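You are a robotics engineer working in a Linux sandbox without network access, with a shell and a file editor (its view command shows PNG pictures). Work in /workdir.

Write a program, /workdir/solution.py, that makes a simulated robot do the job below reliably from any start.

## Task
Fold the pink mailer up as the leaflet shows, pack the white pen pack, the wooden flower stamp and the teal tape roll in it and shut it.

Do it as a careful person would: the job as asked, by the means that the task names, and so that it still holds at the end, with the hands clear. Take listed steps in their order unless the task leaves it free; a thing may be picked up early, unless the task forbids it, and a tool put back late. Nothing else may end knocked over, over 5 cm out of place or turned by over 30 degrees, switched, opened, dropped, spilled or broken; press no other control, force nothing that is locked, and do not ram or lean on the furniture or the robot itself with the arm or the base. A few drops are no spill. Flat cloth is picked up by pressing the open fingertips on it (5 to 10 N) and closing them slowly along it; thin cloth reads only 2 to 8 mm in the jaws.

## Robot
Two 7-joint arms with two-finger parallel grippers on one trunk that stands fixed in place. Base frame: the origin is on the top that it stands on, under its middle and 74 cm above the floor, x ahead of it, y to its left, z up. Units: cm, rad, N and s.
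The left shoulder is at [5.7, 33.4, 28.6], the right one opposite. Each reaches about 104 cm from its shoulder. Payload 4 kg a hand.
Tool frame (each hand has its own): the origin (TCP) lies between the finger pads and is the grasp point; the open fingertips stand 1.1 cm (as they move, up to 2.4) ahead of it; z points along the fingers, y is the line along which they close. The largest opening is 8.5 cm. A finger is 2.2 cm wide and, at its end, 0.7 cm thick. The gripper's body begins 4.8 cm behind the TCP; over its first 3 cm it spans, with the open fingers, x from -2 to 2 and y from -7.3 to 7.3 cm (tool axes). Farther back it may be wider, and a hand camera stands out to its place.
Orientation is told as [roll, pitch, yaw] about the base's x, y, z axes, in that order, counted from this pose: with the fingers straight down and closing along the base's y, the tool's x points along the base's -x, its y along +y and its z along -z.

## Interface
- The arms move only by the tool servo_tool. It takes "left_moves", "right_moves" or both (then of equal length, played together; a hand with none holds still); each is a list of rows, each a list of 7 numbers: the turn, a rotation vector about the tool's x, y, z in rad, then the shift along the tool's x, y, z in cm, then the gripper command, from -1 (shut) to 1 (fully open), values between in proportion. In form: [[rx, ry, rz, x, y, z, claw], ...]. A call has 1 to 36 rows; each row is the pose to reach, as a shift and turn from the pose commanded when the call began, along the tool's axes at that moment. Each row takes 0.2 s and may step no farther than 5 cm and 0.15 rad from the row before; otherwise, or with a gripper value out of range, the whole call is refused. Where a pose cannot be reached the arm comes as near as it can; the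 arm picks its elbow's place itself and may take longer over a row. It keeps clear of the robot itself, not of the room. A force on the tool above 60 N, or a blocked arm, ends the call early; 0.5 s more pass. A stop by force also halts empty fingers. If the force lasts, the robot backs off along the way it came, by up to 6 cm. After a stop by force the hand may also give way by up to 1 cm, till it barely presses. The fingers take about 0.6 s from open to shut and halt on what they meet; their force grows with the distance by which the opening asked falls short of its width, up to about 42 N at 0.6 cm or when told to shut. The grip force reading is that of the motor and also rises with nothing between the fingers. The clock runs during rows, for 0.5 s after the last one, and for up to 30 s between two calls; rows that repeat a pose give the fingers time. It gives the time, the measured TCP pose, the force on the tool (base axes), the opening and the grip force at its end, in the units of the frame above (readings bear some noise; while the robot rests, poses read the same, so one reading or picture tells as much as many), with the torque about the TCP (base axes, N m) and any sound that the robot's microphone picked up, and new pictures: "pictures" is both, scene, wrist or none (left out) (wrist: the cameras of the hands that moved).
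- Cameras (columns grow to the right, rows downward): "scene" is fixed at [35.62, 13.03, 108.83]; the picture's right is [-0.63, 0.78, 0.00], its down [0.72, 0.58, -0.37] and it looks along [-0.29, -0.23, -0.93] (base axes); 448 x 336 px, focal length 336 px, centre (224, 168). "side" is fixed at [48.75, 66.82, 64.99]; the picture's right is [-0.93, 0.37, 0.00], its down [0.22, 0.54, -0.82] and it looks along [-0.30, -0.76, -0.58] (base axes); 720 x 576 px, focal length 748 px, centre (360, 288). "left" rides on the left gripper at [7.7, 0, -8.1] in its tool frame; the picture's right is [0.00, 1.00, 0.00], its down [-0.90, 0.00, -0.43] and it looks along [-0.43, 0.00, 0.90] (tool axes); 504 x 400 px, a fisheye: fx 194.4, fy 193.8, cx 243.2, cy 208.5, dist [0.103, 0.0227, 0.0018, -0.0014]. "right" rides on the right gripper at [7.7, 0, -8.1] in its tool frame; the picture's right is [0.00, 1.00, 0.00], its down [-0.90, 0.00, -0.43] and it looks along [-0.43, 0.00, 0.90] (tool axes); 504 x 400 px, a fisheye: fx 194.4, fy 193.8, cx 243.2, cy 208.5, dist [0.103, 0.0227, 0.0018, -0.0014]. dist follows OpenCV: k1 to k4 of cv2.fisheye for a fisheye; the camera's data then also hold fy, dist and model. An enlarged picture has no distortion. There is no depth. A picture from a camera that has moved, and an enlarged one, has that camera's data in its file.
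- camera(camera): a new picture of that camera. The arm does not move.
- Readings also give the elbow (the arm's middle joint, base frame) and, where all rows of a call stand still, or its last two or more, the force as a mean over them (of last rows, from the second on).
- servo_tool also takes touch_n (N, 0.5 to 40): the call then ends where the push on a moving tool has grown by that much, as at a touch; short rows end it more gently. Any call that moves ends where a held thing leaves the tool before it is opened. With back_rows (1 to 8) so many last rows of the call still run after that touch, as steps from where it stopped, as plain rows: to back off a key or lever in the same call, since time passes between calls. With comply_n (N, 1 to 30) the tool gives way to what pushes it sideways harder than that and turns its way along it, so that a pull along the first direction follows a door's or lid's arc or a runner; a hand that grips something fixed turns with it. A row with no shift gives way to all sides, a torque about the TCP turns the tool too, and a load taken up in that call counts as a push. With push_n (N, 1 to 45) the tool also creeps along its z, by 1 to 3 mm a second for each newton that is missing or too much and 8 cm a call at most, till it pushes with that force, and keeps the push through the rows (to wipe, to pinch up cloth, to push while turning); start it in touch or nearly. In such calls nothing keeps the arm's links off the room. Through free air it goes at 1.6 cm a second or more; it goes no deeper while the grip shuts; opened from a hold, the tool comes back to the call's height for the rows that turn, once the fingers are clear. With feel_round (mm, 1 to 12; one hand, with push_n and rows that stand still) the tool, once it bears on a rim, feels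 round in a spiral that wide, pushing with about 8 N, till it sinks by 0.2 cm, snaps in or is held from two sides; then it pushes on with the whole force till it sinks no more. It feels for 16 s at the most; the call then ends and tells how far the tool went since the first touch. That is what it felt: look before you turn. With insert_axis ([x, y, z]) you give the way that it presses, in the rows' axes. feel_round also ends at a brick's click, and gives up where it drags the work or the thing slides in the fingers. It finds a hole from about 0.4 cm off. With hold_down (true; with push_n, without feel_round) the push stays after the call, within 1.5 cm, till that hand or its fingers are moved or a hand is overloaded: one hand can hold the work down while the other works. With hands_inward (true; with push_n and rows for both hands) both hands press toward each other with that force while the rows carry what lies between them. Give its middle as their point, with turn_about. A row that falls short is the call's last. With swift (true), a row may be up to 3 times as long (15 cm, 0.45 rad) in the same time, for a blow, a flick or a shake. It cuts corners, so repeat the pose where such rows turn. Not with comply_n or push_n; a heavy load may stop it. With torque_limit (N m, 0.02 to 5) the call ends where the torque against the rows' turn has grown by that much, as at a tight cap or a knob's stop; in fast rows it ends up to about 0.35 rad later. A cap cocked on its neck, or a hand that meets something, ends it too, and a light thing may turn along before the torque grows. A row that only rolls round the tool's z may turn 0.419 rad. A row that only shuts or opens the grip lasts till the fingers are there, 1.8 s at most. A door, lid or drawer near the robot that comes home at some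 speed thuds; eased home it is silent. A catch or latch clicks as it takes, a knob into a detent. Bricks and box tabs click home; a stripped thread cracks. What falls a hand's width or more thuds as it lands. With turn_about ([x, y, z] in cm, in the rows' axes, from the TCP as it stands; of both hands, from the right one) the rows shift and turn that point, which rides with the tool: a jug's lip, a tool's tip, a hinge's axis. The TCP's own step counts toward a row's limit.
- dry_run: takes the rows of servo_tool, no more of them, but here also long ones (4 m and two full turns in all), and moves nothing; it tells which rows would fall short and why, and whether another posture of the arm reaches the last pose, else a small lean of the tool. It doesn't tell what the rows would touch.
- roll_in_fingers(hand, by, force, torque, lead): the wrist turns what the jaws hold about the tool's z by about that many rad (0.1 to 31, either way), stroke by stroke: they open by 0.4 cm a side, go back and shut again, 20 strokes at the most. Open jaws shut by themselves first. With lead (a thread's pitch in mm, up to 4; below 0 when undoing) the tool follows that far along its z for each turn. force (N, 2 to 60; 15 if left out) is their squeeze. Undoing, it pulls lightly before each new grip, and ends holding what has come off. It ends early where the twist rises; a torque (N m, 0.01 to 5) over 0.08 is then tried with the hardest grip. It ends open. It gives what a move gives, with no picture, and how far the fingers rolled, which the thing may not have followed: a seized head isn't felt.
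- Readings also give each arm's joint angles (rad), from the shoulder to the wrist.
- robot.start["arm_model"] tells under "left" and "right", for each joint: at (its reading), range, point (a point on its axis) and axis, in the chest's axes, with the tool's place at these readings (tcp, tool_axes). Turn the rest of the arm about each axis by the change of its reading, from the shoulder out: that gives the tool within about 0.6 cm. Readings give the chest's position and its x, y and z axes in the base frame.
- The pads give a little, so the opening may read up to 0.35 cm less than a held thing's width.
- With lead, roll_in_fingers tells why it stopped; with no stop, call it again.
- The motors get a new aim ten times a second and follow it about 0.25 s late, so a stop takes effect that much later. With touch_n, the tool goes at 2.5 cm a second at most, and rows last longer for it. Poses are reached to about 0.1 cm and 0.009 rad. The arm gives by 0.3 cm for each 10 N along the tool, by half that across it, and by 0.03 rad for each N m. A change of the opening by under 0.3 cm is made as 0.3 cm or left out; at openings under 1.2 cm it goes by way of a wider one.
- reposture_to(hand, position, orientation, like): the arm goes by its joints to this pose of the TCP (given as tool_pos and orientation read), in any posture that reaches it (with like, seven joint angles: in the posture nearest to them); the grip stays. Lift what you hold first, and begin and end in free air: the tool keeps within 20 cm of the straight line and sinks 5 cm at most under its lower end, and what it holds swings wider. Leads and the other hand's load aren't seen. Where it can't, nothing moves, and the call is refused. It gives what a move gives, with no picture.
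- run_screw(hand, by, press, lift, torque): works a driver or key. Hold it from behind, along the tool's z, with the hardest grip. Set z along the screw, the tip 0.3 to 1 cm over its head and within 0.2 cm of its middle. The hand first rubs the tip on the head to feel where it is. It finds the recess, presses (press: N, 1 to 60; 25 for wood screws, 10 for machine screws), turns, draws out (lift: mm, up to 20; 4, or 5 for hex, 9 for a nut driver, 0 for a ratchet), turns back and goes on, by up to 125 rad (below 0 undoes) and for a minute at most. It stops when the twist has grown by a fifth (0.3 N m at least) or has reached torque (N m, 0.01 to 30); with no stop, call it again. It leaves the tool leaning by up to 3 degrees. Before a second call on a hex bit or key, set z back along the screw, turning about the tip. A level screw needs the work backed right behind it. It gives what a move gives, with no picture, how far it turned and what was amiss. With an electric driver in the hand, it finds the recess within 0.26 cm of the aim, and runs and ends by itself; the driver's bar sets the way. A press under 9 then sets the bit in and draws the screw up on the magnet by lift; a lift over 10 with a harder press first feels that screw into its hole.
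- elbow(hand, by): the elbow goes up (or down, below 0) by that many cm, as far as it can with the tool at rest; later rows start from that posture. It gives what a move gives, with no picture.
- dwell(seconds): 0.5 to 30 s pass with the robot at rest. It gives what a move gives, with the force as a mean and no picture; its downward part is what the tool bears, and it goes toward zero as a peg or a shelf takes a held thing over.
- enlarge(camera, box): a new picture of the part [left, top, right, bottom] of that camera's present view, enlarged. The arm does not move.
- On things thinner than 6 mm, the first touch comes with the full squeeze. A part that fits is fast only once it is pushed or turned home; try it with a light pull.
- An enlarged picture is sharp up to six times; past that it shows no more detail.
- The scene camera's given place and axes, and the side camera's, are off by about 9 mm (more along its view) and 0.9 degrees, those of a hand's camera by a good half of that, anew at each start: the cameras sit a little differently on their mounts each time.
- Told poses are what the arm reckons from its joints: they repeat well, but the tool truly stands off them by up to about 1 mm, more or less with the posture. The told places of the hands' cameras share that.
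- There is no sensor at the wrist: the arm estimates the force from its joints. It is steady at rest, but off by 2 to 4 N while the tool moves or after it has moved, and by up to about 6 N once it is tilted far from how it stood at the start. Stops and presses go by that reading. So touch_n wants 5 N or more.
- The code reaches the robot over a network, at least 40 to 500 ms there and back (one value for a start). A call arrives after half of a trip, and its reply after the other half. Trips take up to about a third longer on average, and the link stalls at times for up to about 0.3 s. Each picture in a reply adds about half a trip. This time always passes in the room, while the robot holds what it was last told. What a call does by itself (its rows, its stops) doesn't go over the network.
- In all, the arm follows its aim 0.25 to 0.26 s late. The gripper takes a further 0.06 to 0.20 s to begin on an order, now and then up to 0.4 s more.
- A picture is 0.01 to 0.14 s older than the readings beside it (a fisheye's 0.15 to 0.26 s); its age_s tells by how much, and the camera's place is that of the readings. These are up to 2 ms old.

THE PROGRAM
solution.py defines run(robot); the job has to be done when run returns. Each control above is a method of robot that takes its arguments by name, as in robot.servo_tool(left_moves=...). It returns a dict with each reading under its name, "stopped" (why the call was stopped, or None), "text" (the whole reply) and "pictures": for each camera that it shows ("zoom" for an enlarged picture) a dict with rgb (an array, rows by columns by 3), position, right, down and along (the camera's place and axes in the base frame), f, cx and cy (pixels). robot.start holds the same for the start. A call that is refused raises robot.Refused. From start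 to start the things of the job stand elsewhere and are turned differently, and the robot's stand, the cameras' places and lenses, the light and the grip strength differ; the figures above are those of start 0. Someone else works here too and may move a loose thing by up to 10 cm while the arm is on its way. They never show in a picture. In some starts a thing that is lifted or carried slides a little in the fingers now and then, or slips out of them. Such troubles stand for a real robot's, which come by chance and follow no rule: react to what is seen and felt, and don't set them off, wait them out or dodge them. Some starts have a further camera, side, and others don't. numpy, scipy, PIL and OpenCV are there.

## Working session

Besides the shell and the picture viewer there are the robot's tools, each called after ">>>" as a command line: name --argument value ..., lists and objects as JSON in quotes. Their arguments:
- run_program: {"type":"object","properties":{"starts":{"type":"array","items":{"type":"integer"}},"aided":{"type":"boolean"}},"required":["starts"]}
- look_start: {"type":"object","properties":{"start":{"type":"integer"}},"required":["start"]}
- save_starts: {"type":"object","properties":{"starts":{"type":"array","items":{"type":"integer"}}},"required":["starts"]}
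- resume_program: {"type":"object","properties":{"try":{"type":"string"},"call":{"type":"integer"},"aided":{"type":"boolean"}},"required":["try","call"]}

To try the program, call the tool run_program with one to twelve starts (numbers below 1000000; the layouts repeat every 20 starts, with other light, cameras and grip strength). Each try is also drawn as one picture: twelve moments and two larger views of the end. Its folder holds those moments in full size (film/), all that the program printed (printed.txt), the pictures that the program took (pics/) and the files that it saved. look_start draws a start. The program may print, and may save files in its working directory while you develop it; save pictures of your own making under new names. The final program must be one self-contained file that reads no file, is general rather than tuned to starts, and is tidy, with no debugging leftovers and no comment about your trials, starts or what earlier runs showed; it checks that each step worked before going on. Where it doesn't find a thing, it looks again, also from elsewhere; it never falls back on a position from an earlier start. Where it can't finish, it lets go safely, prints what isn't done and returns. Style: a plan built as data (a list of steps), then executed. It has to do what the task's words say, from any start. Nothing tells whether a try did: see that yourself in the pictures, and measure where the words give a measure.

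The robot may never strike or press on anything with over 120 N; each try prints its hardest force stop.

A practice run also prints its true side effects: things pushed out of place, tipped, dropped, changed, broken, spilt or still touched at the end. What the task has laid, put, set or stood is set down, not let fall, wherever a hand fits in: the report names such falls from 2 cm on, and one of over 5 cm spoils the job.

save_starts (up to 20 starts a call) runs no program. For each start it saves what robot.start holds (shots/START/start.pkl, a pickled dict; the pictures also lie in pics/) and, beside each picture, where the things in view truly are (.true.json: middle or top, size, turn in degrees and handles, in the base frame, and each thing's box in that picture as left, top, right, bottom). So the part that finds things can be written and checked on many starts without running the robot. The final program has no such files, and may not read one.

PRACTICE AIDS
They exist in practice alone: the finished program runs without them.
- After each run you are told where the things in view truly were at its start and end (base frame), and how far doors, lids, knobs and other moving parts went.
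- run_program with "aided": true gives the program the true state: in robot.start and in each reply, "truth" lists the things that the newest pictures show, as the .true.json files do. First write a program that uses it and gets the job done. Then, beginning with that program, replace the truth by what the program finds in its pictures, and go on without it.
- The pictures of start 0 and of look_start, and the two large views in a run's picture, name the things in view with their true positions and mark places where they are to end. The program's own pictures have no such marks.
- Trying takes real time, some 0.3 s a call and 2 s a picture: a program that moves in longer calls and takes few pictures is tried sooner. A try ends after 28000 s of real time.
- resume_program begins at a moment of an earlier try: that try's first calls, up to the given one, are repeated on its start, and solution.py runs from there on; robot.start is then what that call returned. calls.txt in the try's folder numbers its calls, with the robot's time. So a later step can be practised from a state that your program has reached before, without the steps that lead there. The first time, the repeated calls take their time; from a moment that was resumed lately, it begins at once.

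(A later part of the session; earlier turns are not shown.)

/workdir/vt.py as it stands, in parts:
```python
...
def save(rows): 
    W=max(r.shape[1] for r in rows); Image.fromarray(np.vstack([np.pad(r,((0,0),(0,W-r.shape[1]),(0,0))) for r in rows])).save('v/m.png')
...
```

>>> run_program --starts '[1000,2021,3042,4063,5084,6105,7126,8147,9168,10189]'

```text
start 1000: the program ran to its end; ended at 599 s after 464 calls; force stops 0; side effects: none; picture: runs/067_start1000/film.png
truly, at the start (base frame, cm): pink mailer middle [10.1, -16.1, 0.2], turned 94.0 degrees; white pen pack middle [5.1, 19.5, 1.8], turned 92.0 degrees; pink mailer inside top [9.7, -16.2, 0.3], turned 94.0 degrees; wooden flower stamp middle [18.0, 17.9, 1.8], turned -178.0 degrees; teal tape roll middle [25.5, 21.7, 1.7], turned 92.0 degrees; pink mailer front wall middle [18.8, -15.5, 0.2], turned to -0.0 degrees (shut 90.0, open 0.0); pink mailer right front ear middle [17.9, -4.3, 0.2], turned to -0.0 degrees (shut 90.0, open 0.0); pink mailer left front ear middle [19.5, -26.8, 0.2], turned to -0.0 degrees (shut 90.0, open 0.0); order board middle [13.1, 19.7, 0.5], turned 92.0 degrees
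truly, at the end (base frame, cm): pink mailer middle [26.2, -7.9, 0.2], turned 103.0 degrees; white pen pack middle [28.1, -7.3, 1.2], turned 13.0 degrees; pink mailer inside top [25.8, -8.0, 0.3], turned 103.0 degrees; wooden flower stamp middle [22.9, -5.3, 1.2], turned -166.0 degrees; teal tape roll middle [24.2, -12.0, 1.1], turned 81.0 degrees; pink mailer right wall top middle [24.1, 0.9, 7.5], turned to 85.2 degrees (shut 90.0, open 0.0); pink mailer right front ear middle [26.9, 1.6, 3.7], turned to 89.5 degrees (shut 90.0, open 0.0); pink mailer right lid wing middle [24.1, 0.0, 4.6], turned to 90.1 degrees (shut 90.0, open 0.0); pink mailer right outer wall middle [24.0, 1.2, 3.8], turned to 89.6 degrees (shut 90.0, open 0.0); pink mailer right inner wall middle [24.2, 0.5, 3.9], turned to 94.2 degrees (shut 90.0, open 0.0); pink mailer right back ear middle [21.4, 0.3, 3.6], turned to 89.5 degrees (shut 90.0, open 0.0); pink mailer left wall top middle [28.2, -16.7, 7.4], turned to 92.8 degrees (shut 90.0, open 0.0); pink mailer lid middle [26.2, -7.9, 7.3], turned to 91.0 degrees (shut 90.0, open 0.0); pink mailer front wall middle [31.2, -6.7, 3.8], turned to 89.3 degrees (shut 90.0, open 0.0); pink mailer tuck flap middle [30.9, -6.8, 3.8], turned to 88.7 degrees (shut 90.0, open 0.0); pink mailer left front ear middle [31.1, -16.0, 3.7], turned to 89.7 degrees (shut 90.0, open 0.0)
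truly, parts that move: pink mailer front wall turns from 90 (shut) to 0 (open) degrees: -0 at the start, -7.6 to 90.6 on the way, 89.3 at the end; pink mailer right front ear turns from 90 (shut) to 0 (open) degrees: -0 at the start, -0 to 159.3 on the way, 89.5 at the end; pink mailer left front ear turns from 90 (shut) to 0 (open) degrees: -0 at the start, -0.2 to 156.4 on the way, 89.7 at the end; pink mailer left outer wall turns from 90 (shut) to 0 (open) degrees: -0 at the start, -0 to 90.4 on the way, 89.7 at the end; pink mailer left wall top turns from 90 (shut) to 0 (open) degrees: 0 at the start, 0 to 99.1 on the way, 92.8 at the end; pink mailer left inner wall turns from 90 (shut) to 0 (open) degrees: 0 at the start, 0 to 109.9 on the way, 86.7 at the end; pink mailer left back ear turns from 90 (shut) to 0 (open) degrees: 0 at the start, -28.6 to 162 on the way, 90 at the end; pink mailer back wall turns from 90 (shut) to 0 (open) degrees: -0 at the start, -0 to 147.5 on the way, 91 at the end
The mailer is folded, packed and shut.

start 2021: the program ran to its end; ended at 563 s after 471 calls; force stops 0; side effects: none; picture: runs/067_start2021/film.png
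truly, at the start (base frame, cm): pink mailer middle [24.4, -22.8, 0.2], turned 100.0 degrees; white pen pack middle [8.0, 16.2, 1.8], turned 82.0 degrees; pink mailer inside top [24.0, -22.9, 0.3], turned 100.0 degrees; wooden flower stamp middle [20.4, 12.4, 1.8], turned 172.0 degrees; teal tape roll middle [28.5, 14.7, 1.7], turned 82.0 degrees; pink mailer left front ear middle [34.9, -32.4, 0.2], turned to -0.0 degrees (shut 90.0, open 0.0); pink mailer front wall middle [33.1, -21.3, 0.2], turned to -0.0 degrees (shut 90.0, open 0.0); pink mailer left outer wall middle [26.7, -35.6, 0.2], turned to -0.0 degrees (shut 90.0, open 0.0); pink mailer left wall top middle [27.4, -39.5, 0.2], turned to 0.0 degrees (shut 90.0, open 0.0); pink mailer right front ear middle [31.0, -10.2, 0.2], turned to -0.0 degrees (shut 90.0, open 0.0); pink mailer left inner wall middle [28.0, -43.4, 0.2], turned to 0.0 degrees (shut 90.0, open 0.0); pink mailer left back ear middle [17.9, -35.4, 0.2], turned to 0.0 degrees (shut 90.0, open 0.0); pink mailer right outer wall middle [22.2, -10.0, 0.2], turned to -0.0 degrees (shut 90.0, open 0.0); pink mailer back wall middle [15.7, -24.3, 0.2], turned to -0.0 degrees (shut 90.0, open 0.0); pink mailer right wall top middle [21.5, -6.1, 0.2], turned to 0.0 degrees (shut 90.0, open 0.0); pink mailer right inner wall middle [20.8, -2.2, 0.2], turned to 0.0 degrees (shut 90.0, open 0.0)
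truly, at the end (base frame, cm): pink mailer middle [26.1, -8.0, 0.2], turned 103.0 degrees; white pen pack middle [27.9, -7.2, 1.2], turned 13.0 degrees; pink mailer inside top [25.7, -8.1, 0.3], turned 103.0 degrees; wooden flower stamp middle [22.9, -5.1, 1.2], turned -167.0 degrees; teal tape roll middle [24.3, -11.9, 1.1], turned 75.0 degrees; pink mailer right wall top middle [24.0, 0.8, 7.5], turned to 85.5 degrees (shut 90.0, open 0.0); pink mailer right front ear middle [26.9, 1.5, 3.7], turned to 89.5 degrees (shut 90.0, open 0.0); pink mailer right lid wing middle [24.0, 0.0, 4.7], turned to 89.2 degrees (shut 90.0, open 0.0); pink mailer right outer wall middle [24.0, 1.1, 3.8], turned to 89.6 degrees (shut 90.0, open 0.0); pink mailer right inner wall middle [24.1, 0.4, 3.9], turned to 93.9 degrees (shut 90.0, open 0.0); pink mailer right back ear middle [21.3, 0.2, 3.6], turned to 89.5 degrees (shut 90.0, open 0.0); pink mailer left wall top middle [28.2, -16.7, 7.4], turned to 91.4 degrees (shut 90.0, open 0.0); pink mailer lid middle [26.1, -8.0, 7.3], turned to 90.3 degrees (shut 90.0, open 0.0); pink mailer tuck flap middle [30.9, -6.8, 3.9], turned to 89.3 degrees (shut 90.0, open 0.0); pink mailer front wall middle [31.2, -6.8, 3.8], turned to 89.3 degrees (shut 90.0, open 0.0); pink mailer left front ear middle [31.0, -16.0, 3.7], turned to 89.9 degrees (shut 90.0, open 0.0)
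truly, parts that move: pink mailer left front ear turns from 90 (shut) to 0 (open) degrees: -0 at the start, -0.1 to 158 on the way, 89.9 at the end; pink mailer front wall turns from 90 (shut) to 0 (open) degrees: -0 at the start, -6.4 to 90.5 on the way, 89.3 at the end; pink mailer left outer wall turns from 90 (shut) to 0 (open) degrees: -0 at the start, -0.2 to 90.4 on the way, 89.6 at the end; pink mailer left wall top turns from 90 (shut) to 0 (open) degrees: 0 at the start, 0 to 99.2 on the way, 91.4 at the end; pink mailer right front ear turns from 90 (shut) to 0 (open) degrees: -0 at the start, -0 to 157.3 on the way, 89.5 at the end; pink mailer left inner wall turns from 90 (shut) to 0 (open) degrees: 0 at the start, 0 to 109.8 on the way, 88.1 at the end; pink mailer left back ear turns from 90 (shut) to 0 (open) degrees: 0 at the start, -30.7 to 161.1 on the way, 90 at the end; pink mailer right outer wall turns from 90 (shut) to 0 (open) degrees: -0 at the start, -0 to 90.4 on the way, 89.6 at the end
The mailer is folded, packed and shut.

start 3042: the program ran to its end; ended at 617 s after 458 calls; force stops 0; side effects: none; picture: runs/067_start3042/film.png
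truly, at the start (base frame, cm): pink mailer middle [22.9, -7.5, 0.2], turned 24.0 degrees; white pen pack middle [39.6, 27.8, 1.8], turned 35.0 degrees; pink mailer inside top [22.7, -7.1, 0.3], turned 24.0 degrees; wooden flower stamp middle [45.2, 16.2, 1.8], turned 125.0 degrees; teal tape roll middle [52.4, 11.8, 1.7], turned 35.0 degrees; order board middle [44.1, 21.3, 0.5], turned 35.0 degrees; yellow t-shirt middle [26.4, 45.8, 2.2], its own corners (two of the hem, then the upper outer ends) [[31.6, 43.9, 0.3], [25.7, 45.6, 0.2], [28.4, 52.4, 0.1], [21.4, 34.5, 0.1]], the middle of its top edge [20.7, 46.5, 0.2], 22% lying open; pink mailer right front ear middle [36.7, -10.8, 0.2], turned to -0.0 degrees (shut 90.0, open 0.0); pink mailer right wall top middle [38.4, -0.6, 0.2], turned to 0.0 degrees (shut 90.0, open 0.0); pink mailer right inner wall middle [41.9, 1.0, 0.2], turned to 0.0 degrees (shut 90.0, open 0.0); pink mailer right outer wall middle [34.7, -2.2, 0.2], turned to -0.0 degrees (shut 90.0, open 0.0); pink mailer right lid wing middle [25.7, 12.8, 0.2], turned to 0.0 degrees (shut 90.0, open 0.0); pink mailer front wall middle [26.5, -15.5, 0.2], turned to -0.0 degrees (shut 90.0, open 0.0); pink mailer right back ear middle [29.6, 5.0, 0.2], turned to 0.0 degrees (shut 90.0, open 0.0); pink mailer back wall middle [19.3, 0.5, 0.2], turned to -0.0 degrees (shut 90.0, open 0.0); pink mailer tuck flap middle [12.4, 16.0, 0.2], turned to -0.0 degrees (shut 90.0, open 0.0)
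truly, at the end (base frame, cm): pink mailer middle [26.1, -8.0, 0.2], turned 104.0 degrees; white pen pack middle [27.8, -7.4, 1.2], turned 14.0 degrees; pink mailer inside top [25.7, -8.1, 0.3], turned 104.0 degrees; wooden flower stamp middle [22.8, -5.3, 1.2], turned -166.0 degrees; teal tape roll middle [24.3, -12.0, 1.1], turned 26.0 degrees; pink mailer right wall top middle [23.9, 0.8, 7.5], turned to 86.3 degrees (shut 90.0, open 0.0); pink mailer right front ear middle [26.7, 1.5, 3.7], turned to 89.5 degrees (shut 90.0, open 0.0); pink mailer right lid wing middle [23.9, 0.0, 4.6], turned to 89.2 degrees (shut 90.0, open 0.0); pink mailer right outer wall middle [23.8, 1.1, 3.8], turned to 89.6 degrees (shut 90.0, open 0.0); pink mailer right inner wall middle [24.0, 0.4, 3.9], turned to 93.1 degrees (shut 90.0, open 0.0); pink mailer right back ear middle [21.2, 0.1, 3.6], turned to 89.5 degrees (shut 90.0, open 0.0); pink mailer left wall top middle [28.3, -16.7, 7.4], turned to 92.9 degrees (shut 90.0, open 0.0); pink mailer lid middle [26.1, -8.0, 7.3], turned to 91.0 degrees (shut 90.0, open 0.0); pink mailer front wall middle [31.2, -6.7, 3.8], turned to 89.3 degrees (shut 90.0, open 0.0); pink mailer left front ear middle [31.1, -16.0, 3.7], turned to 89.5 degrees (shut 90.0, open 0.0); pink mailer tuck flap middle [30.9, -6.8, 3.8], turned to 88.7 degrees (shut 90.0, open 0.0)
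truly, parts that move: pink mailer right front ear turns from 90 (shut) to 0 (open) degrees: -0 at the start, -0 to 153.5 on the way, 89.5 at the end; pink mailer right wall top turns from 90 (shut) to 0 (open) degrees: 0 at the start, 0 to 88.9 on the way, 86.3 at the end; pink mailer right inner wall turns from 90 (shut) to 0 (open) degrees: 0 at the start, 0 to 109.9 on the way, 93.1 at the end; pink mailer right outer wall turns from 90 (shut) to 0 (open) degrees: -0 at the start, -0 to 90.4 on the way, 89.6 at the end; pink mailer right lid wing turns from 90 (shut) to 0 (open) degrees: 0 at the start, 0 to 153.8 on the way, 89.2 at the end; pink mailer front wall turns from 90 (shut) to 0 (open) degrees: -0 at the start, -7.2 to 90.2 on the way, 89.3 at the end; pink mailer right back ear turns from 90 (shut) to 0 (open) degrees: 0 at the start, -27.9 to 158.9 on the way, 89.5 at the end; pink mailer back wall turns from 90 (shut) to 0 (open) degrees: -0 at the start, -0 to 147.2 on the way, 91 at the end
The mailer is folded, packed and shut.

start 4063: the program ran to its end; ended at 708 s after 462 calls; force stops 0; side effects: none; picture: runs/067_start4063/film.png
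truly, at the start (base frame, cm): pink mailer middle [14.6, -15.4, 0.2], turned 54.0 degrees; white pen pack middle [1.2, 18.6, 1.8], turned 92.0 degrees; pink mailer inside top [14.2, -15.1, 0.3], turned 54.0 degrees; wooden flower stamp middle [14.1, 17.2, 1.8], turned -178.0 degrees; teal tape roll middle [21.6, 21.0, 1.7], turned 92.0 degrees; pink mailer right front ear middle [28.2, -11.3, 0.2], turned to -0.0 degrees (shut 90.0, open 0.0); pink mailer front wall middle [21.7, -20.5, 0.2], turned to -0.0 degrees (shut 90.0, open 0.0); pink mailer right wall top middle [24.5, -1.6, 0.2], turned to 0.0 degrees (shut 90.0, open 0.0); pink mailer right inner wall middle [26.8, 1.6, 0.2], turned to 0.0 degrees (shut 90.0, open 0.0); pink mailer right outer wall middle [22.2, -4.8, 0.2], turned to -0.0 degrees (shut 90.0, open 0.0)
truly, at the end (base frame, cm): pink mailer middle [26.4, -7.9, 0.2], turned 103.0 degrees; white pen pack middle [28.3, -7.4, 1.2], turned 13.0 degrees; pink mailer inside top [26.1, -8.0, 0.3], turned 103.0 degrees; wooden flower stamp middle [22.9, -5.2, 1.2], turned -166.0 degrees; teal tape roll middle [24.7, -11.8, 1.1], turned 123.0 degrees; pink mailer right wall top middle [24.4, 0.9, 7.5], turned to 84.4 degrees (shut 90.0, open 0.0); pink mailer right front ear middle [27.2, 1.6, 3.7], turned to 89.5 degrees (shut 90.0, open 0.0); pink mailer right lid wing middle [24.4, 0.1, 4.7], turned to 89.2 degrees (shut 90.0, open 0.0); pink mailer right outer wall middle [24.3, 1.2, 3.8], turned to 89.6 degrees (shut 90.0, open 0.0); pink mailer right inner wall middle [24.5, 0.5, 4.0], turned to 95.0 degrees (shut 90.0, open 0.0); pink mailer right back ear middle [21.6, 0.2, 3.6], turned to 89.5 degrees (shut 90.0, open 0.0); pink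 mailer left wall top middle [28.5, -16.7, 7.4], turned to 93.5 degrees (shut 90.0, open 0.0); pink mailer lid middle [26.4, -7.9, 7.4], turned to 90.1 degrees (shut 90.0, open 0.0); pink mailer tuck flap middle [31.2, -6.8, 4.0], turned to 89.6 degrees (shut 90.0, open 0.0); pink mailer left front ear middle [31.3, -16.0, 3.7], turned to 89.5 degrees (shut 90.0, open 0.0); pink mailer front wall middle [31.5, -6.7, 3.8], turned to 89.3 degrees (shut 90.0, open 0.0)
truly, parts that move: pink mailer right front ear turns from 90 (shut) to 0 (open) degrees: -0 at the start, -0 to 157.7 on the way, 89.5 at the end; pink mailer front wall turns from 90 (shut) to 0 (open) degrees: -0 at the start, -6.3 to 90.5 on the way, 89.3 at the end; pink mailer right wall top turns from 90 (shut) to 0 (open) degrees: 0 at the start, 0 to 91.1 on the way, 84.4 at the end; pink mailer right inner wall turns from 90 (shut) to 0 (open) degrees: 0 at the start, 0 to 110 on the way, 95 at the end; pink mailer right outer wall turns from 90 (shut) to 0 (open) degrees: -0 at the start, -0 to 90.4 on the way, 89.6 at the end; pink mailer left front ear turns from 90 (shut) to 0 (open) degrees: -0 at the start, -0.1 to 158.8 on the way, 89.5 at the end; pink mailer left outer wall turns from 90 (shut) to 0 (open) degrees: -0 at the start, -0 to 90.4 on the way, 89.6 at the end; pink mailer left wall top turns from 90 (shut) to 0 (open) degrees: 0 at the start, 0 to 99.2 on the way, 93.5 at the end
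The mailer is folded, packed and shut.

start 5084: the program ran to its end; ended at 649 s after 463 calls; force stops 0; side effects: none; picture: runs/067_start5084/film.png
truly, at the start (base frame, cm): pink mailer middle [21.9, -23.5, 0.2], turned 102.0 degrees; white pen pack middle [7.0, 16.0, 1.8], turned 93.0 degrees; pink mailer inside top [21.5, -23.6, 0.3], turned 102.0 degrees; wooden flower stamp middle [19.8, 14.6, 1.8], turned -177.0 degrees; teal tape roll middle [27.4, 18.5, 1.7], turned 93.0 degrees; pink mailer left front ear middle [32.6, -32.8, 0.2], turned to -0.0 degrees (shut 90.0, open 0.0); pink mailer front wall middle [30.5, -21.7, 0.2], turned to -0.0 degrees (shut 90.0, open 0.0); pink mailer left outer wall middle [24.5, -36.3, 0.2], turned to -0.0 degrees (shut 90.0, open 0.0); pink mailer left wall top middle [25.3, -40.2, 0.2], turned to 0.0 degrees (shut 90.0, open 0.0); pink mailer left inner wall middle [26.1, -44.0, 0.2], turned to 0.0 degrees (shut 90.0, open 0.0); pink mailer right front ear middle [28.0, -10.7, 0.2], turned to -0.0 degrees (shut 90.0, open 0.0); order board middle [14.9, 16.4, 0.5], turned 93.0 degrees; pink mailer left back ear middle [15.7, -36.3, 0.2], turned to 0.0 degrees (shut 90.0, open 0.0); pink mailer right outer wall middle [19.2, -10.8, 0.2], turned to -0.0 degrees (shut 90.0, open 0.0); pink mailer back wall middle [13.2, -25.3, 0.2], turned to -0.0 degrees (shut 90.0, open 0.0); pink mailer right inner wall middle [17.6, -3.1, 0.2], turned to 0.0 degrees (shut 90.0, open 0.0)
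truly, at the end (base frame, cm): pink mailer middle [25.9, -7.9, 0.2], turned 103.0 degrees; white pen pack middle [27.5, -7.5, 1.2], turned -166.0 degrees; pink mailer inside top [25.5, -8.0, 0.3], turned 103.0 degrees; wooden flower stamp middle [22.5, -5.3, 1.2], turned -166.0 degrees; teal tape roll middle [24.0, -11.9, 1.1], turned 90.0 degrees; pink mailer right wall top middle [23.8, 0.9, 7.5], turned to 85.5 degrees (shut 90.0, open 0.0); pink mailer right front ear middle [26.6, 1.6, 3.7], turned to 89.5 degrees (shut 90.0, open 0.0); pink mailer right lid wing middle [23.8, 0.1, 4.6], turned to 89.2 degrees (shut 90.0, open 0.0); pink mailer right outer wall middle [23.7, 1.2, 3.8], turned to 89.6 degrees (shut 90.0, open 0.0); pink mailer right inner wall middle [23.9, 0.5, 3.9], turned to 93.9 degrees (shut 90.0, open 0.0); pink mailer right back ear middle [21.1, 0.2, 3.6], turned to 89.5 degrees (shut 90.0, open 0.0); pink mailer left wall top middle [28.0, -16.7, 7.4], turned to 93.0 degrees (shut 90.0, open 0.0); pink mailer lid middle [25.9, -7.9, 7.3], turned to 90.7 degrees (shut 90.0, open 0.0); pink mailer front wall middle [30.9, -6.7, 3.8], turned to 89.3 degrees (shut 90.0, open 0.0); pink mailer tuck flap middle [30.7, -6.7, 3.9], turned to 88.9 degrees (shut 90.0, open 0.0); pink mailer left front ear middle [30.8, -16.0, 3.7], turned to 89.5 degrees (shut 90.0, open 0.0)
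truly, parts that move: pink mailer left front ear turns from 90 (shut) to 0 (open) degrees: -0 at the start, -0.1 to 156.7 on the way, 89.5 at the end; pink mailer front wall turns from 90 (shut) to 0 (open) degrees: -0 at the start, -6.4 to 91 on the way, 89.3 at the end; pink mailer left outer wall turns from 90 (shut) to 0 (open) degrees: -0 at the start, -0 to 90.4 on the way, 89.6 at the end; pink mailer left wall top turns from 90 (shut) to 0 (open) degrees: 0 at the start, 0 to 98 on the way, 93 at the end; pink mailer left inner wall turns from 90 (shut) to 0 (open) degrees: 0 at the start, 0 to 109.9 on the way, 86.4 at the end; pink mailer right front ear turns from 90 (shut) to 0 (open) degrees: -0 at the start, -0 to 157.1 on the way, 89.5 at the end; pink mailer left back ear turns from 90 (shut) to 0 (open) degrees: 0 at the start, -33 to 162.7 on the way, 89.5 at the end; pink mailer right outer wall turns from 90 (shut) to 0 (open) degrees: -0 at the start, -0.1 to 90.4 on the way, 89.6 at the end
The mailer is folded, packed and shut.

start 6105: the program ran to its end; ended at 807 s after 465 calls; force stops 0; side effects: none; picture: runs/067_start6105/film.png
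truly, at the start (base frame, cm): pink mailer middle [20.2, -19.2, 0.2], turned 70.0 degrees; white pen pack middle [8.3, 13.9, 1.8], turned 98.0 degrees; pink mailer inside top [19.9, -19.1, 0.3], turned 70.0 degrees; wooden flower stamp middle [21.3, 13.6, 1.8], turned -172.0 degrees; teal tape roll middle [28.4, 18.1, 1.7], turned 98.0 degrees; pink mailer right inner wall middle [27.4, 0.4, 0.2], turned to 0.0 degrees (shut 90.0, open 0.0); pink mailer right front ear middle [32.2, -11.6, 0.2], turned to -0.0 degrees (shut 90.0, open 0.0); pink mailer front wall middle [28.5, -22.2, 0.2], turned to -0.0 degrees (shut 90.0, open 0.0); pink mailer right wall top middle [26.1, -3.3, 0.2], turned to 0.0 degrees (shut 90.0, open 0.0); pink mailer left front ear middle [24.5, -32.8, 0.2], turned to -0.0 degrees (shut 90.0, open 0.0); pink mailer right outer wall middle [24.7, -7.0, 0.2], turned to -0.0 degrees (shut 90.0, open 0.0); order board middle [16.2, 15.0, 0.5], turned 98.0 degrees; pink mailer right back ear middle [16.0, -5.6, 0.2], turned to 0.0 degrees (shut 90.0, open 0.0)
truly, at the end (base frame, cm): pink mailer middle [26.1, -7.9, 0.2], turned 104.0 degrees; white pen pack middle [27.9, -7.7, 1.2], turned -166.0 degrees; pink mailer inside top [25.7, -8.0, 0.3], turned 104.0 degrees; wooden flower stamp middle [22.6, -5.3, 1.2], turned -165.0 degrees; teal tape roll middle [24.3, -12.0, 1.1], turned 95.0 degrees; pink mailer right wall top middle [23.9, 0.9, 7.5], turned to 87.9 degrees (shut 90.0, open 0.0); pink mailer right front ear middle [26.7, 1.6, 3.7], turned to 89.5 degrees (shut 90.0, open 0.0); pink mailer right lid wing middle [23.9, 0.1, 4.7], turned to 89.2 degrees (shut 90.0, open 0.0); pink mailer right outer wall middle [23.8, 1.2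, 3.8], turned to 89.6 degrees (shut 90.0, open 0.0); pink mailer right inner wall middle [24.0, 0.5, 3.9], turned to 91.5 degrees (shut 90.0, open 0.0); pink mailer right back ear middle [21.1, 0.2, 3.6], turned to 89.5 degrees (shut 90.0, open 0.0); pink mailer left wall top middle [28.3, -16.6, 7.4], turned to 93.3 degrees (shut 90.0, open 0.0); pink mailer lid middle [26.0, -7.9, 7.3], turned to 90.4 degrees (shut 90.0, open 0.0); pink mailer tuck flap middle [30.8, -6.7, 3.9], turned to 89.3 degrees (shut 90.0, open 0.0); pink mailer front wall middle [31.1, -6.6, 3.8], turned to 89.3 degrees (shut 90.0, open 0.0); pink mailer left front ear middle [31.1, -15.9, 3.7], turned to 89.9 degrees (shut 90.0, open 0.0)
truly, parts that move: pink mailer right inner wall turns from 90 (shut) to 0 (open) degrees: 0 at the start, 0 to 108.7 on the way, 91.5 at the end; pink mailer right front ear turns from 90 (shut) to 0 (open) degrees: -0 at the start, -0 to 158.5 on the way, 89.5 at the end; pink mailer front wall turns from 90 (shut) to 0 (open) degrees: -0 at the start, -6 to 90.5 on the way, 89.3 at the end; pink mailer right wall top turns from 90 (shut) to 0 (open) degrees: 0 at the start, -0.1 to 94.6 on the way, 87.9 at the end; pink mailer left front ear turns from 90 (shut) to 0 (open) degrees: -0 at the start, -0.1 to 159.4 on the way, 89.9 at the end; pink mailer right outer wall turns from 90 (shut) to 0 (open) degrees: -0 at the start, -0 to 90.4 on the way, 89.6 at the end; pink mailer right back ear turns from 90 (shut) to 0 (open) degrees: 0 at the start, -33.7 to 152.1 on the way, 89.5 at the end; pink mailer left outer wall turns from 90 (shut) to 0 (open) degrees: -0 at the start, -0 to 90.4 on the way, 89.7 at the end
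The mailer is folded, packed and shut.

start 7126: the program ran to its end; ended at 579 s after 457 calls; force stops 0; side effects: none; picture: runs/067_start7126/film.png
truly, at the start (base frame, cm): pink mailer middle [24.2, -20.0, 0.2], turned 83.0 degrees; white pen pack middle [8.7, 17.9, 1.8], turned 87.0 degrees; pink mailer inside top [23.8, -20.0, 0.3], turned 83.0 degrees; wooden flower stamp middle [21.3, 15.1, 1.8], turned 177.0 degrees; teal tape roll middle [29.2, 18.1, 1.7], turned 87.0 degrees; pink mailer front wall middle [32.9, -21.1, 0.2], turned to -0.0 degrees (shut 90.0, open 0.0); pink mailer left front ear middle [31.4, -32.3, 0.2], turned to -0.0 degrees (shut 90.0, open 0.0); pink mailer right front ear middle [34.1, -9.9, 0.2], turned to -0.0 degrees (shut 90.0, open 0.0); pink mailer left outer wall middle [22.6, -32.9, 0.2], turned to -0.0 degrees (shut 90.0, open 0.0); pink mailer right outer wall middle [25.8, -7.1, 0.2], turned to -0.0 degrees (shut 90.0, open 0.0); pink mailer left wall top middle [22.1, -36.9, 0.2], turned to 0.0 degrees (shut 90.0, open 0.0); pink mailer right wall top middle [26.3, -3.2, 0.2], turned to 0.0 degrees (shut 90.0, open 0.0); pink mailer right inner wall middle [26.7, 0.7, 0.2], turned to 0.0 degrees (shut 90.0, open 0.0); pink mailer left inner wall middle [21.6, -40.7, 0.2], turned to 0.0 degrees (shut 90.0, open 0.0); pink mailer back wall middle [15.4, -18.9, 0.2], turned to -0.0 degrees (shut 90.0, open 0.0); order board middle [16.7, 17.4, 0.5], turned 87.0 degrees
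truly, at the end (base frame, cm): pink mailer middle [26.1, -7.9, 0.2], turned 104.0 degrees; white pen pack middle [28.0, -7.5, 1.2], turned 14.0 degrees; pink mailer inside top [25.7, -8.0, 0.3], turned 104.0 degrees; wooden flower stamp middle [22.6, -5.2, 1.2], turned -165.0 degrees; teal tape roll middle [24.5, -11.9, 1.1], turned 82.0 degrees; pink mailer right wall top middle [23.9, 0.9, 7.5], turned to 85.6 degrees (shut 90.0, open 0.0); pink mailer right front ear middle [26.7, 1.6, 3.7], turned to 89.5 degrees (shut 90.0, open 0.0); pink mailer right lid wing middle [23.9, 0.1, 4.6], turned to 89.2 degrees (shut 90.0, open 0.0); pink mailer right outer wall middle [23.8, 1.2, 3.8], turned to 89.6 degrees (shut 90.0, open 0.0); pink mailer right inner wall middle [24.0, 0.5, 3.9], turned to 93.9 degrees (shut 90.0, open 0.0); pink mailer right back ear middle [21.2, 0.2, 3.6], turned to 89.5 degrees (shut 90.0, open 0.0); pink mailer left wall top middle [28.3, -16.6, 7.4], turned to 92.8 degrees (shut 90.0, open 0.0); pink mailer lid middle [26.0, -7.9, 7.3], turned to 90.7 degrees (shut 90.0, open 0.0); pink mailer front wall middle [31.1, -6.6, 3.8], turned to 89.3 degrees (shut 90.0, open 0.0); pink mailer tuck flap middle [30.8, -6.7, 3.9], turned to 89.0 degrees (shut 90.0, open 0.0); pink mailer left front ear middle [31.1, -15.9, 3.7], turned to 89.5 degrees (shut 90.0, open 0.0)
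truly, parts that move: pink mailer front wall turns from 90 (shut) to 0 (open) degrees: -0 at the start, -7.2 to 90.5 on the way, 89.3 at the end; pink mailer left front ear turns from 90 (shut) to 0 (open) degrees: -0 at the start, -0.1 to 155.7 on the way, 89.5 at the end; pink mailer right front ear turns from 90 (shut) to 0 (open) degrees: -0 at the start, -0 to 158.7 on the way, 89.5 at the end; pink mailer left outer wall turns from 90 (shut) to 0 (open) degrees: -0 at the start, -0 to 90.4 on the way, 89.6 at the end; pink mailer right outer wall turns from 90 (shut) to 0 (open) degrees: -0 at the start, -0 to 90.4 on the way, 89.6 at the end; pink mailer left wall top turns from 90 (shut) to 0 (open) degrees: 0 at the start, 0 to 98.1 on the way, 92.8 at the end; pink mailer right wall top turns from 90 (shut) to 0 (open) degrees: 0 at the start, 0 to 92 on the way, 85.6 at the end; pink mailer right inner wall turns from 90 (shut) to 0 (open) degrees: 0 at the start, 0 to 110.1 on the way, 93.9 at the end
The mailer is folded, packed and shut.

start 8147: the program ran to its end; ended at 729 s after 570 calls; force stops 0; side effects: none; picture: runs/067_start8147/film.png
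truly, at the start (base frame, cm): pink mailer middle [22.4, -19.7, 0.2], turned 72.0 degrees; white pen pack middle [9.0, 14.7, 1.8], turned 95.0 degrees; pink mailer inside top [22.0, -19.5, 0.3], turned 72.0 degrees; wooden flower stamp middle [21.9, 14.0, 1.8], turned -175.0 degrees; teal tape roll middle [29.3, 18.2, 1.7], turned 95.0 degrees; pink mailer front wall middle [30.7, -22.3, 0.2], turned to -0.0 degrees (shut 90.0, open 0.0); pink mailer left front ear middle [27.2, -33.0, 0.2], turned to -0.0 degrees (shut 90.0, open 0.0); pink mailer right front ear middle [34.0, -11.5, 0.2], turned to -0.0 degrees (shut 90.0, open 0.0); pink mailer right inner wall middle [28.6, 0.2, 0.2], turned to 0.0 degrees (shut 90.0, open 0.0); pink mailer right wall top middle [27.5, -3.5, 0.2], turned to 0.0 degrees (shut 90.0, open 0.0); order board middle [17.0, 15.5, 0.5], turned 95.0 degrees; pink mailer left outer wall middle [18.4, -32.1, 0.2], turned to -0.0 degrees (shut 90.0, open 0.0); pink mailer right outer wall middle [26.3, -7.3, 0.2], turned to -0.0 degrees (shut 90.0, open 0.0); pink mailer left wall top middle [17.2, -35.9, 0.2], turned to 0.0 degrees (shut 90.0, open 0.0); pink mailer left inner wall middle [16.1, -39.6, 0.2], turned to 0.0 degrees (shut 90.0, open 0.0)
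truly, at the end (base frame, cm): pink mailer middle [31.7, -5.4, 0.2], turned 93.0 degrees; white pen pack middle [34.1, -5.6, 1.2], turned -175.0 degrees; pink mailer inside top [31.3, -5.4, 0.3], turned 93.0 degrees; wooden flower stamp middle [29.5, -2.2, 1.2], turned -172.0 degrees; teal tape roll middle [29.4, -9.3, 1.1], turned 74.0 degrees; pink mailer lid middle [31.5, -5.4, 8.4], turned to 77.5 degrees (shut 90.0, open 0.0); pink mailer tuck flap middle [36.5, -5.1, 6.1], turned to 100.5 degrees (shut 90.0, open 0.0); pink mailer right wall top middle [31.2, 3.6, 7.5], turned to 84.5 degrees (shut 90.0, open 0.0); pink mailer front wall middle [36.8, -5.1, 3.8], turned to 89.8 degrees (shut 90.0, open 0.0); pink mailer right lid wing middle [31.6, 2.9, 5.8], turned to 89.1 degrees (shut 90.0, open 0.0); pink mailer left wall top middle [32.1, -14.4, 7.4], turned to 94.1 degrees (shut 90.0, open 0.0); pink mailer right inner wall middle [31.2, 3.2, 4.0], turned to 94.9 degrees (shut 90.0, open 0.0); pink mailer right front ear middle [34.1, 3.8, 3.7], turned to 89.5 degrees (shut 90.0, open 0.0); pink mailer left lid wing middle [32.4, -13.6, 5.8], turned to 89.0 degrees (shut 90.0, open 0.0); pink mailer back wall middle [26.6, -5.6, 3.8], turned to 91.0 degrees (shut 90.0, open 0.0); pink mailer right outer wall middle [31.2, 4.0, 3.8], turned to 89.7 degrees (shut 90.0, open 0.0)
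truly, parts that move: pink mailer front wall turns from 90 (shut) to 0 (open) degrees: -0 at the start, -6.4 to 90.5 on the way, 89.8 at the end; pink mailer left front ear turns from 90 (shut) to 0 (open) degrees: -0 at the start, -0.1 to 158.7 on the way, 89.5 at the end; pink mailer right front ear turns from 90 (shut) to 0 (open) degrees: -0 at the start, -0 to 159.3 on the way, 89.5 at the end; pink mailer right inner wall turns from 90 (shut) to 0 (open) degrees: 0 at the start, 0 to 109.7 on the way, 94.9 at the end; pink mailer right wall top turns from 90 (shut) to 0 (open) degrees: 0 at the start, 0 to 88.4 on the way, 84.5 at the end; pink mailer left outer wall turns from 90 (shut) to 0 (open) degrees: -0 at the start, -0 to 90.4 on the way, 89.7 at the end; pink mailer right outer wall turns from 90 (shut) to 0 (open) degrees: -0 at the start, -0.1 to 90.4 on the way, 89.7 at the end; pink mailer left wall top turns from 90 (shut) to 0 (open) degrees: 0 at the start, -0.1 to 99.2 on the way, 94.1 at the end
Trying again: the back wall leans back
Trying again: the back wall leans back
Trying again: the lid is not shut
Trying again: the lid is not shut
Trying again: the lid is not shut
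Could not shut the lid: out of reach. Not done: shut the lid.

start 9168: the program ran to its end; ended at 787 s after 460 calls; force stops 0; side effects: none; picture: runs/067_start9168/film.png
truly, at the start (base frame, cm): pink mailer middle [13.0, -16.6, 0.2], turned 125.0 degrees; white pen pack middle [2.1, 18.0, 1.8], turned 95.0 degrees; pink mailer inside top [12.7, -16.8, 0.3], turned 125.0 degrees; wooden flower stamp middle [15.1, 17.2, 1.8], turned -175.0 degrees; teal tape roll middle [22.4, 21.4, 1.7], turned 95.0 degrees; pink mailer left front ear middle [26.6, -20.9, 0.2], turned to -0.0 degrees (shut 90.0, open 0.0); pink mailer front wall middle [20.2, -11.6, 0.2], turned to -0.0 degrees (shut 90.0, open 0.0); pink mailer left outer wall middle [20.5, -27.3, 0.2], turned to -0.0 degrees (shut 90.0, open 0.0); pink mailer left wall top middle [22.8, -30.5, 0.2], turned to 0.0 degrees (shut 90.0, open 0.0); pink mailer left inner wall middle [25.0, -33.7, 0.2], turned to 0.0 degrees (shut 90.0, open 0.0); pink mailer right front ear middle [13.6, -2.4, 0.2], turned to -0.0 degrees (shut 90.0, open 0.0); order board middle [10.1, 18.7, 0.5], turned 95.0 degrees
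truly, at the end (base frame, cm): pink mailer middle [26.2, -7.9, 0.2], turned 104.0 degrees; white pen pack middle [28.2, -7.8, 1.2], turned -166.0 degrees; pink mailer inside top [25.8, -8.0, 0.3], turned 104.0 degrees; wooden flower stamp middle [22.8, -5.1, 1.2], turned -166.0 degrees; teal tape roll middle [24.5, -11.9, 1.1], turned 109.0 degrees; pink mailer right wall top middle [24.0, 0.8, 7.5], turned to 85.9 degrees (shut 90.0, open 0.0); pink mailer right front ear middle [26.9, 1.5, 3.7], turned to 89.5 degrees (shut 90.0, open 0.0); pink mailer right lid wing middle [24.0, 0.0, 4.6], turned to 89.2 degrees (shut 90.0, open 0.0); pink mailer right outer wall middle [24.0, 1.2, 3.8], turned to 89.6 degrees (shut 90.0, open 0.0); pink mailer right inner wall middle [24.1, 0.5, 3.9], turned to 93.5 degrees (shut 90.0, open 0.0); pink mailer right back ear middle [21.3, 0.2, 3.6], turned to 89.5 degrees (shut 90.0, open 0.0); pink mailer left wall top middle [28.4, -16.7, 7.4], turned to 93.4 degrees (shut 90.0, open 0.0); pink mailer lid middle [26.2, -7.9, 7.3], turned to 90.4 degrees (shut 90.0, open 0.0); pink mailer tuck flap middle [31.0, -6.7, 3.9], turned to 89.2 degrees (shut 90.0, open 0.0); pink mailer front wall middle [31.2, -6.7, 3.8], turned to 89.3 degrees (shut 90.0, open 0.0); pink mailer left front ear middle [31.2, -16.0, 3.7], turned to 89.5 degrees (shut 90.0, open 0.0)
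truly, parts that move: pink mailer left front ear turns from 90 (shut) to 0 (open) degrees: -0 at the start, -0.1 to 152.5 on the way, 89.5 at the end; pink mailer front wall turns from 90 (shut) to 0 (open) degrees: -0 at the start, -6.9 to 90.6 on the way, 89.3 at the end; pink mailer left outer wall turns from 90 (shut) to 0 (open) degrees: -0 at the start, -0 to 90.3 on the way, 89.6 at the end; pink mailer left wall top turns from 90 (shut) to 0 (open) degrees: 0 at the start, 0 to 99.2 on the way, 93.4 at the end; pink mailer left inner wall turns from 90 (shut) to 0 (open) degrees: 0 at the start, 0 to 99.2 on the way, 86 at the end; pink mailer right front ear turns from 90 (shut) to 0 (open) degrees: -0 at the start, -0 to 160.4 on the way, 89.5 at the end; pink mailer left back ear turns from 90 (shut) to 0 (open) degrees: 0 at the start, -37.9 to 162.7 on the way, 89.5 at the end; pink mailer back wall turns from 90 (shut) to 0 (open) degrees: -0 at the start, -0 to 149.6 on the way, 91 at the end
The mailer is folded, packed and shut.

start 10189: the program ran to its end; ended at 593 s after 462 calls; force stops 0; side effects: none; picture: runs/067_start10189/film.png
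truly, at the start (base frame, cm): pink mailer middle [21.4, -21.3, 0.2], turned 118.0 degrees; white pen pack middle [7.5, 17.0, 1.8], turned 87.0 degrees; pink mailer inside top [21.1, -21.5, 0.3], turned 118.0 degrees; wooden flower stamp middle [20.2, 14.2, 1.8], turned 177.0 degrees; teal tape roll middle [28.1, 17.3, 1.7], turned 87.0 degrees; pink mailer left front ear middle [34.3, -27.2, 0.2], turned to -0.0 degrees (shut 90.0, open 0.0); pink mailer right front ear middle [23.8, -7.3, 0.2], turned to -0.0 degrees (shut 90.0, open 0.0); pink mailer front wall middle [29.2, -17.2, 0.2], turned to -0.0 degrees (shut 90.0, open 0.0); order board middle [15.5, 16.5, 0.5], turned 87.0 degrees; pink mailer left outer wall middle [27.5, -32.8, 0.2], turned to -0.0 degrees (shut 90.0, open 0.0); pink mailer left wall top middle [29.3, -36.3, 0.2], turned to 0.0 degrees (shut 90.0, open 0.0); pink mailer left inner wall middle [31.2, -39.7, 0.2], turned to 0.0 degrees (shut 90.0, open 0.0); pink mailer right wall top middle [13.5, -6.2, 0.2], turned to 0.0 degrees (shut 90.0, open 0.0); pink mailer right inner wall middle [11.7, -2.8, 0.2], turned to 0.0 degrees (shut 90.0, open 0.0); pink mailer right outer wall middle [15.4, -9.8, 0.2], turned to -0.0 degrees (shut 90.0, open 0.0)
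truly, at the end (base frame, cm): pink mailer middle [26.1, -7.9, 0.2], turned 104.0 degrees; white pen pack middle [27.9, -7.4, 1.2], turned 14.0 degrees; pink mailer inside top [25.7, -8.0, 0.3], turned 104.0 degrees; wooden flower stamp middle [22.8, -5.2, 1.2], turned -166.0 degrees; teal tape roll middle [24.2, -12.0, 1.1], turned 81.0 degrees; pink mailer right wall top middle [23.9, 0.9, 7.5], turned to 85.4 degrees (shut 90.0, open 0.0); pink mailer right front ear middle [26.7, 1.6, 3.7], turned to 89.5 degrees (shut 90.0, open 0.0); pink mailer right lid wing middle [23.9, 0.1, 4.6], turned to 89.2 degrees (shut 90.0, open 0.0); pink mailer right outer wall middle [23.8, 1.2, 3.8], turned to 89.6 degrees (shut 90.0, open 0.0); pink mailer right inner wall middle [24.0, 0.5, 3.9], turned to 94.0 degrees (shut 90.0, open 0.0); pink mailer right back ear middle [21.2, 0.2, 3.6], turned to 89.5 degrees (shut 90.0, open 0.0); pink mailer left wall top middle [28.2, -16.6, 7.4], turned to 91.1 degrees (shut 90.0, open 0.0); pink mailer lid middle [26.0, -7.9, 7.3], turned to 90.8 degrees (shut 90.0, open 0.0); pink mailer front wall middle [31.1, -6.6, 3.8], turned to 89.3 degrees (shut 90.0, open 0.0); pink mailer tuck flap middle [30.8, -6.7, 3.8], turned to 88.8 degrees (shut 90.0, open 0.0); pink mailer left front ear middle [31.0, -15.9, 3.7], turned to 89.8 degrees (shut 90.0, open 0.0)
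truly, parts that move: pink mailer left front ear turns from 90 (shut) to 0 (open) degrees: -0 at the start, -0.1 to 156.4 on the way, 89.8 at the end; pink mailer right front ear turns from 90 (shut) to 0 (open) degrees: -0 at the start, -0 to 159.7 on the way, 89.5 at the end; pink mailer front wall turns from 90 (shut) to 0 (open) degrees: -0 at the start, -6.1 to 90.5 on the way, 89.3 at the end; pink mailer left outer wall turns from 90 (shut) to 0 (open) degrees: -0 at the start, -0 to 90.3 on the way, 89.6 at the end; pink mailer left wall top turns from 90 (shut) to 0 (open) degrees: 0 at the start, 0 to 99.1 on the way, 91.1 at the end; pink mailer left inner wall turns from 90 (shut) to 0 (open) degrees: 0 at the start, 0 to 109.7 on the way, 88.3 at the end; pink mailer right wall top turns from 90 (shut) to 0 (open) degrees: 0 at the start, 0 to 89.4 on the way, 85.4 at the end; pink mailer right inner wall turns from 90 (shut) to 0 (open) degrees: 0 at the start, 0 to 108.7 on the way, 94 at the end
The mailer is folded, packed and shut.
```

```bash
cd /workdir; ls runs/067_start8147/pics/*.png | wc -l; ls runs/067_start8147/pics/*.png | sed 's/.*\///; s/.png//' | tail -150 | tr '\n' ' '
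```

```text
272
307_left 308_right 315_zoom 316_zoom 317_right 319_zoom 320_zoom 321_right 326_right 328_zoom 329_zoom 330_left 331_right 336_zoom 337_zoom 338_left 339_right 340_right 345_zoom 346_zoom 347_left 348_right 349_right 352_zoom 353_zoom 354_left 355_right 360_zoom 361_zoom 362_left 363_right 364_left 367_zoom 368_zoom 369_left 370_right 375_zoom 376_zoom 377_left 379_zoom 380_zoom 381_left 386_left 388_zoom 389_zoom 390_left 391_right 396_zoom 397_zoom 398_left 399_right 400_left 405_zoom 406_zoom 407_left 408_right 409_left 412_zoom 413_zoom 414_left 415_right 420_zoom 421_zoom 422_left 424_zoom 425_zoom 426_left 432_left 434_zoom 435_zoom 436_left 437_right 441_zoom 442_zoom 443_left 444_right 445_left 450_zoom 451_zoom 452_left 453_right 454_left 458_zoom 459_zoom 460_left 461_right 467_zoom 468_zoom 469_left 470_right 475_zoom 476_zoom 477_left 478_right 487_zoom 488_zoom 489_left 490_right 493_zoom 494_zoom 495_left 496_right 501_zoom 502_zoom 503_left 504_right 514_zoom 515_zoom 516_left 517_right 532_zoom 533_zoom 534_left 535_right 540_zoom 541_zoom 542_left 543_right 546_zoom 547_zoom 548_left 549_right 552_zoom 553_zoom 554_left 555_right 568_zoom 569_zoom 570_left 571_right 576_zoom 577_zoom 578_left 579_right 583_zoom 584_zoom 585_left 586_right 589_zoom 590_zoom 591_left 592_right 603_zoom 604_zoom 605_left 606_right 612_zoom 613_zoom 614_left 615_right 
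```

View /workdir/runs/067_start8147/film.png

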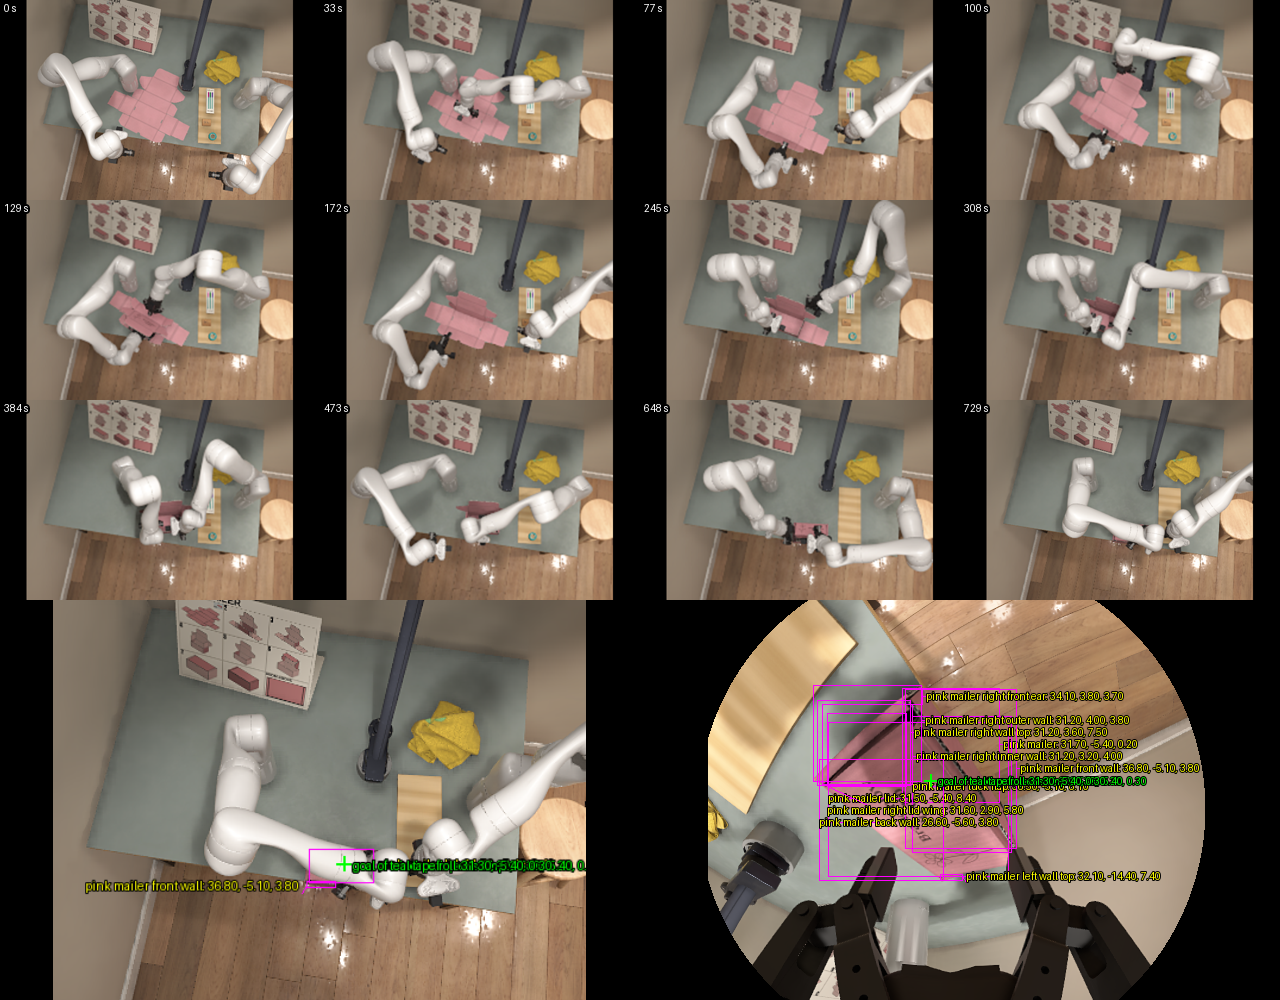

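```bash
cd /workdir && cat mont.py | head -20; python3 - <<'E'
from PIL import Image
fs='349_right 364_left 409_left 454_left 475_zoom 514_zoom 532_zoom 533_zoom 568_zoom'.split()
W=Image.new('RGB',(1260,1000))
for i,f in enumerate(fs):
    im=Image.open(f'runs/067_start8147/pics/{f}.png').convert('RGB')
    if 'zoom' not in f: im=im.crop((110,20,390,245))
    else: w,h=im.size; im=im.crop((w*.2,h*.2,w*.8,h*.8))
    W.paste(im.resize((420,333)),(i%3*420,i//3*333))
W.save('v/m.png')
E
```

```text
import sys,glob
from PIL import Image,ImageDraw
def mont(files,out,cols=3,w=None):
    ims=[Image.open(f).convert('RGB') for f in files]
    w=w or ims[0].size[0]
    ims=[i.resize((w,int(i.size[1]*w/i.size[0])),Image.LANCZOS) for i in ims]
    h=max(i.size[1] for i in ims); rows=(len(ims)+cols-1)//cols
    M=Image.new('RGB',(w*min(cols,len(ims)),h*rows))
    for k,(i,f) in enumerate(zip(ims,files)):
        d=ImageDraw.Draw(i); t=f.split('/')[-1][:-4]; d.rectangle([0,0,6*len(t)+4,12],fill='black'); d.text((2,0),t,fill='yellow')
        M.paste(i,(w*(k%cols),h*(k//cols)))
    M.save(out)
if __name__=='__main__':
    mont(sys.argv[3:],'v/m.png',int(sys.argv[1]),int(sys.argv[2]))
```

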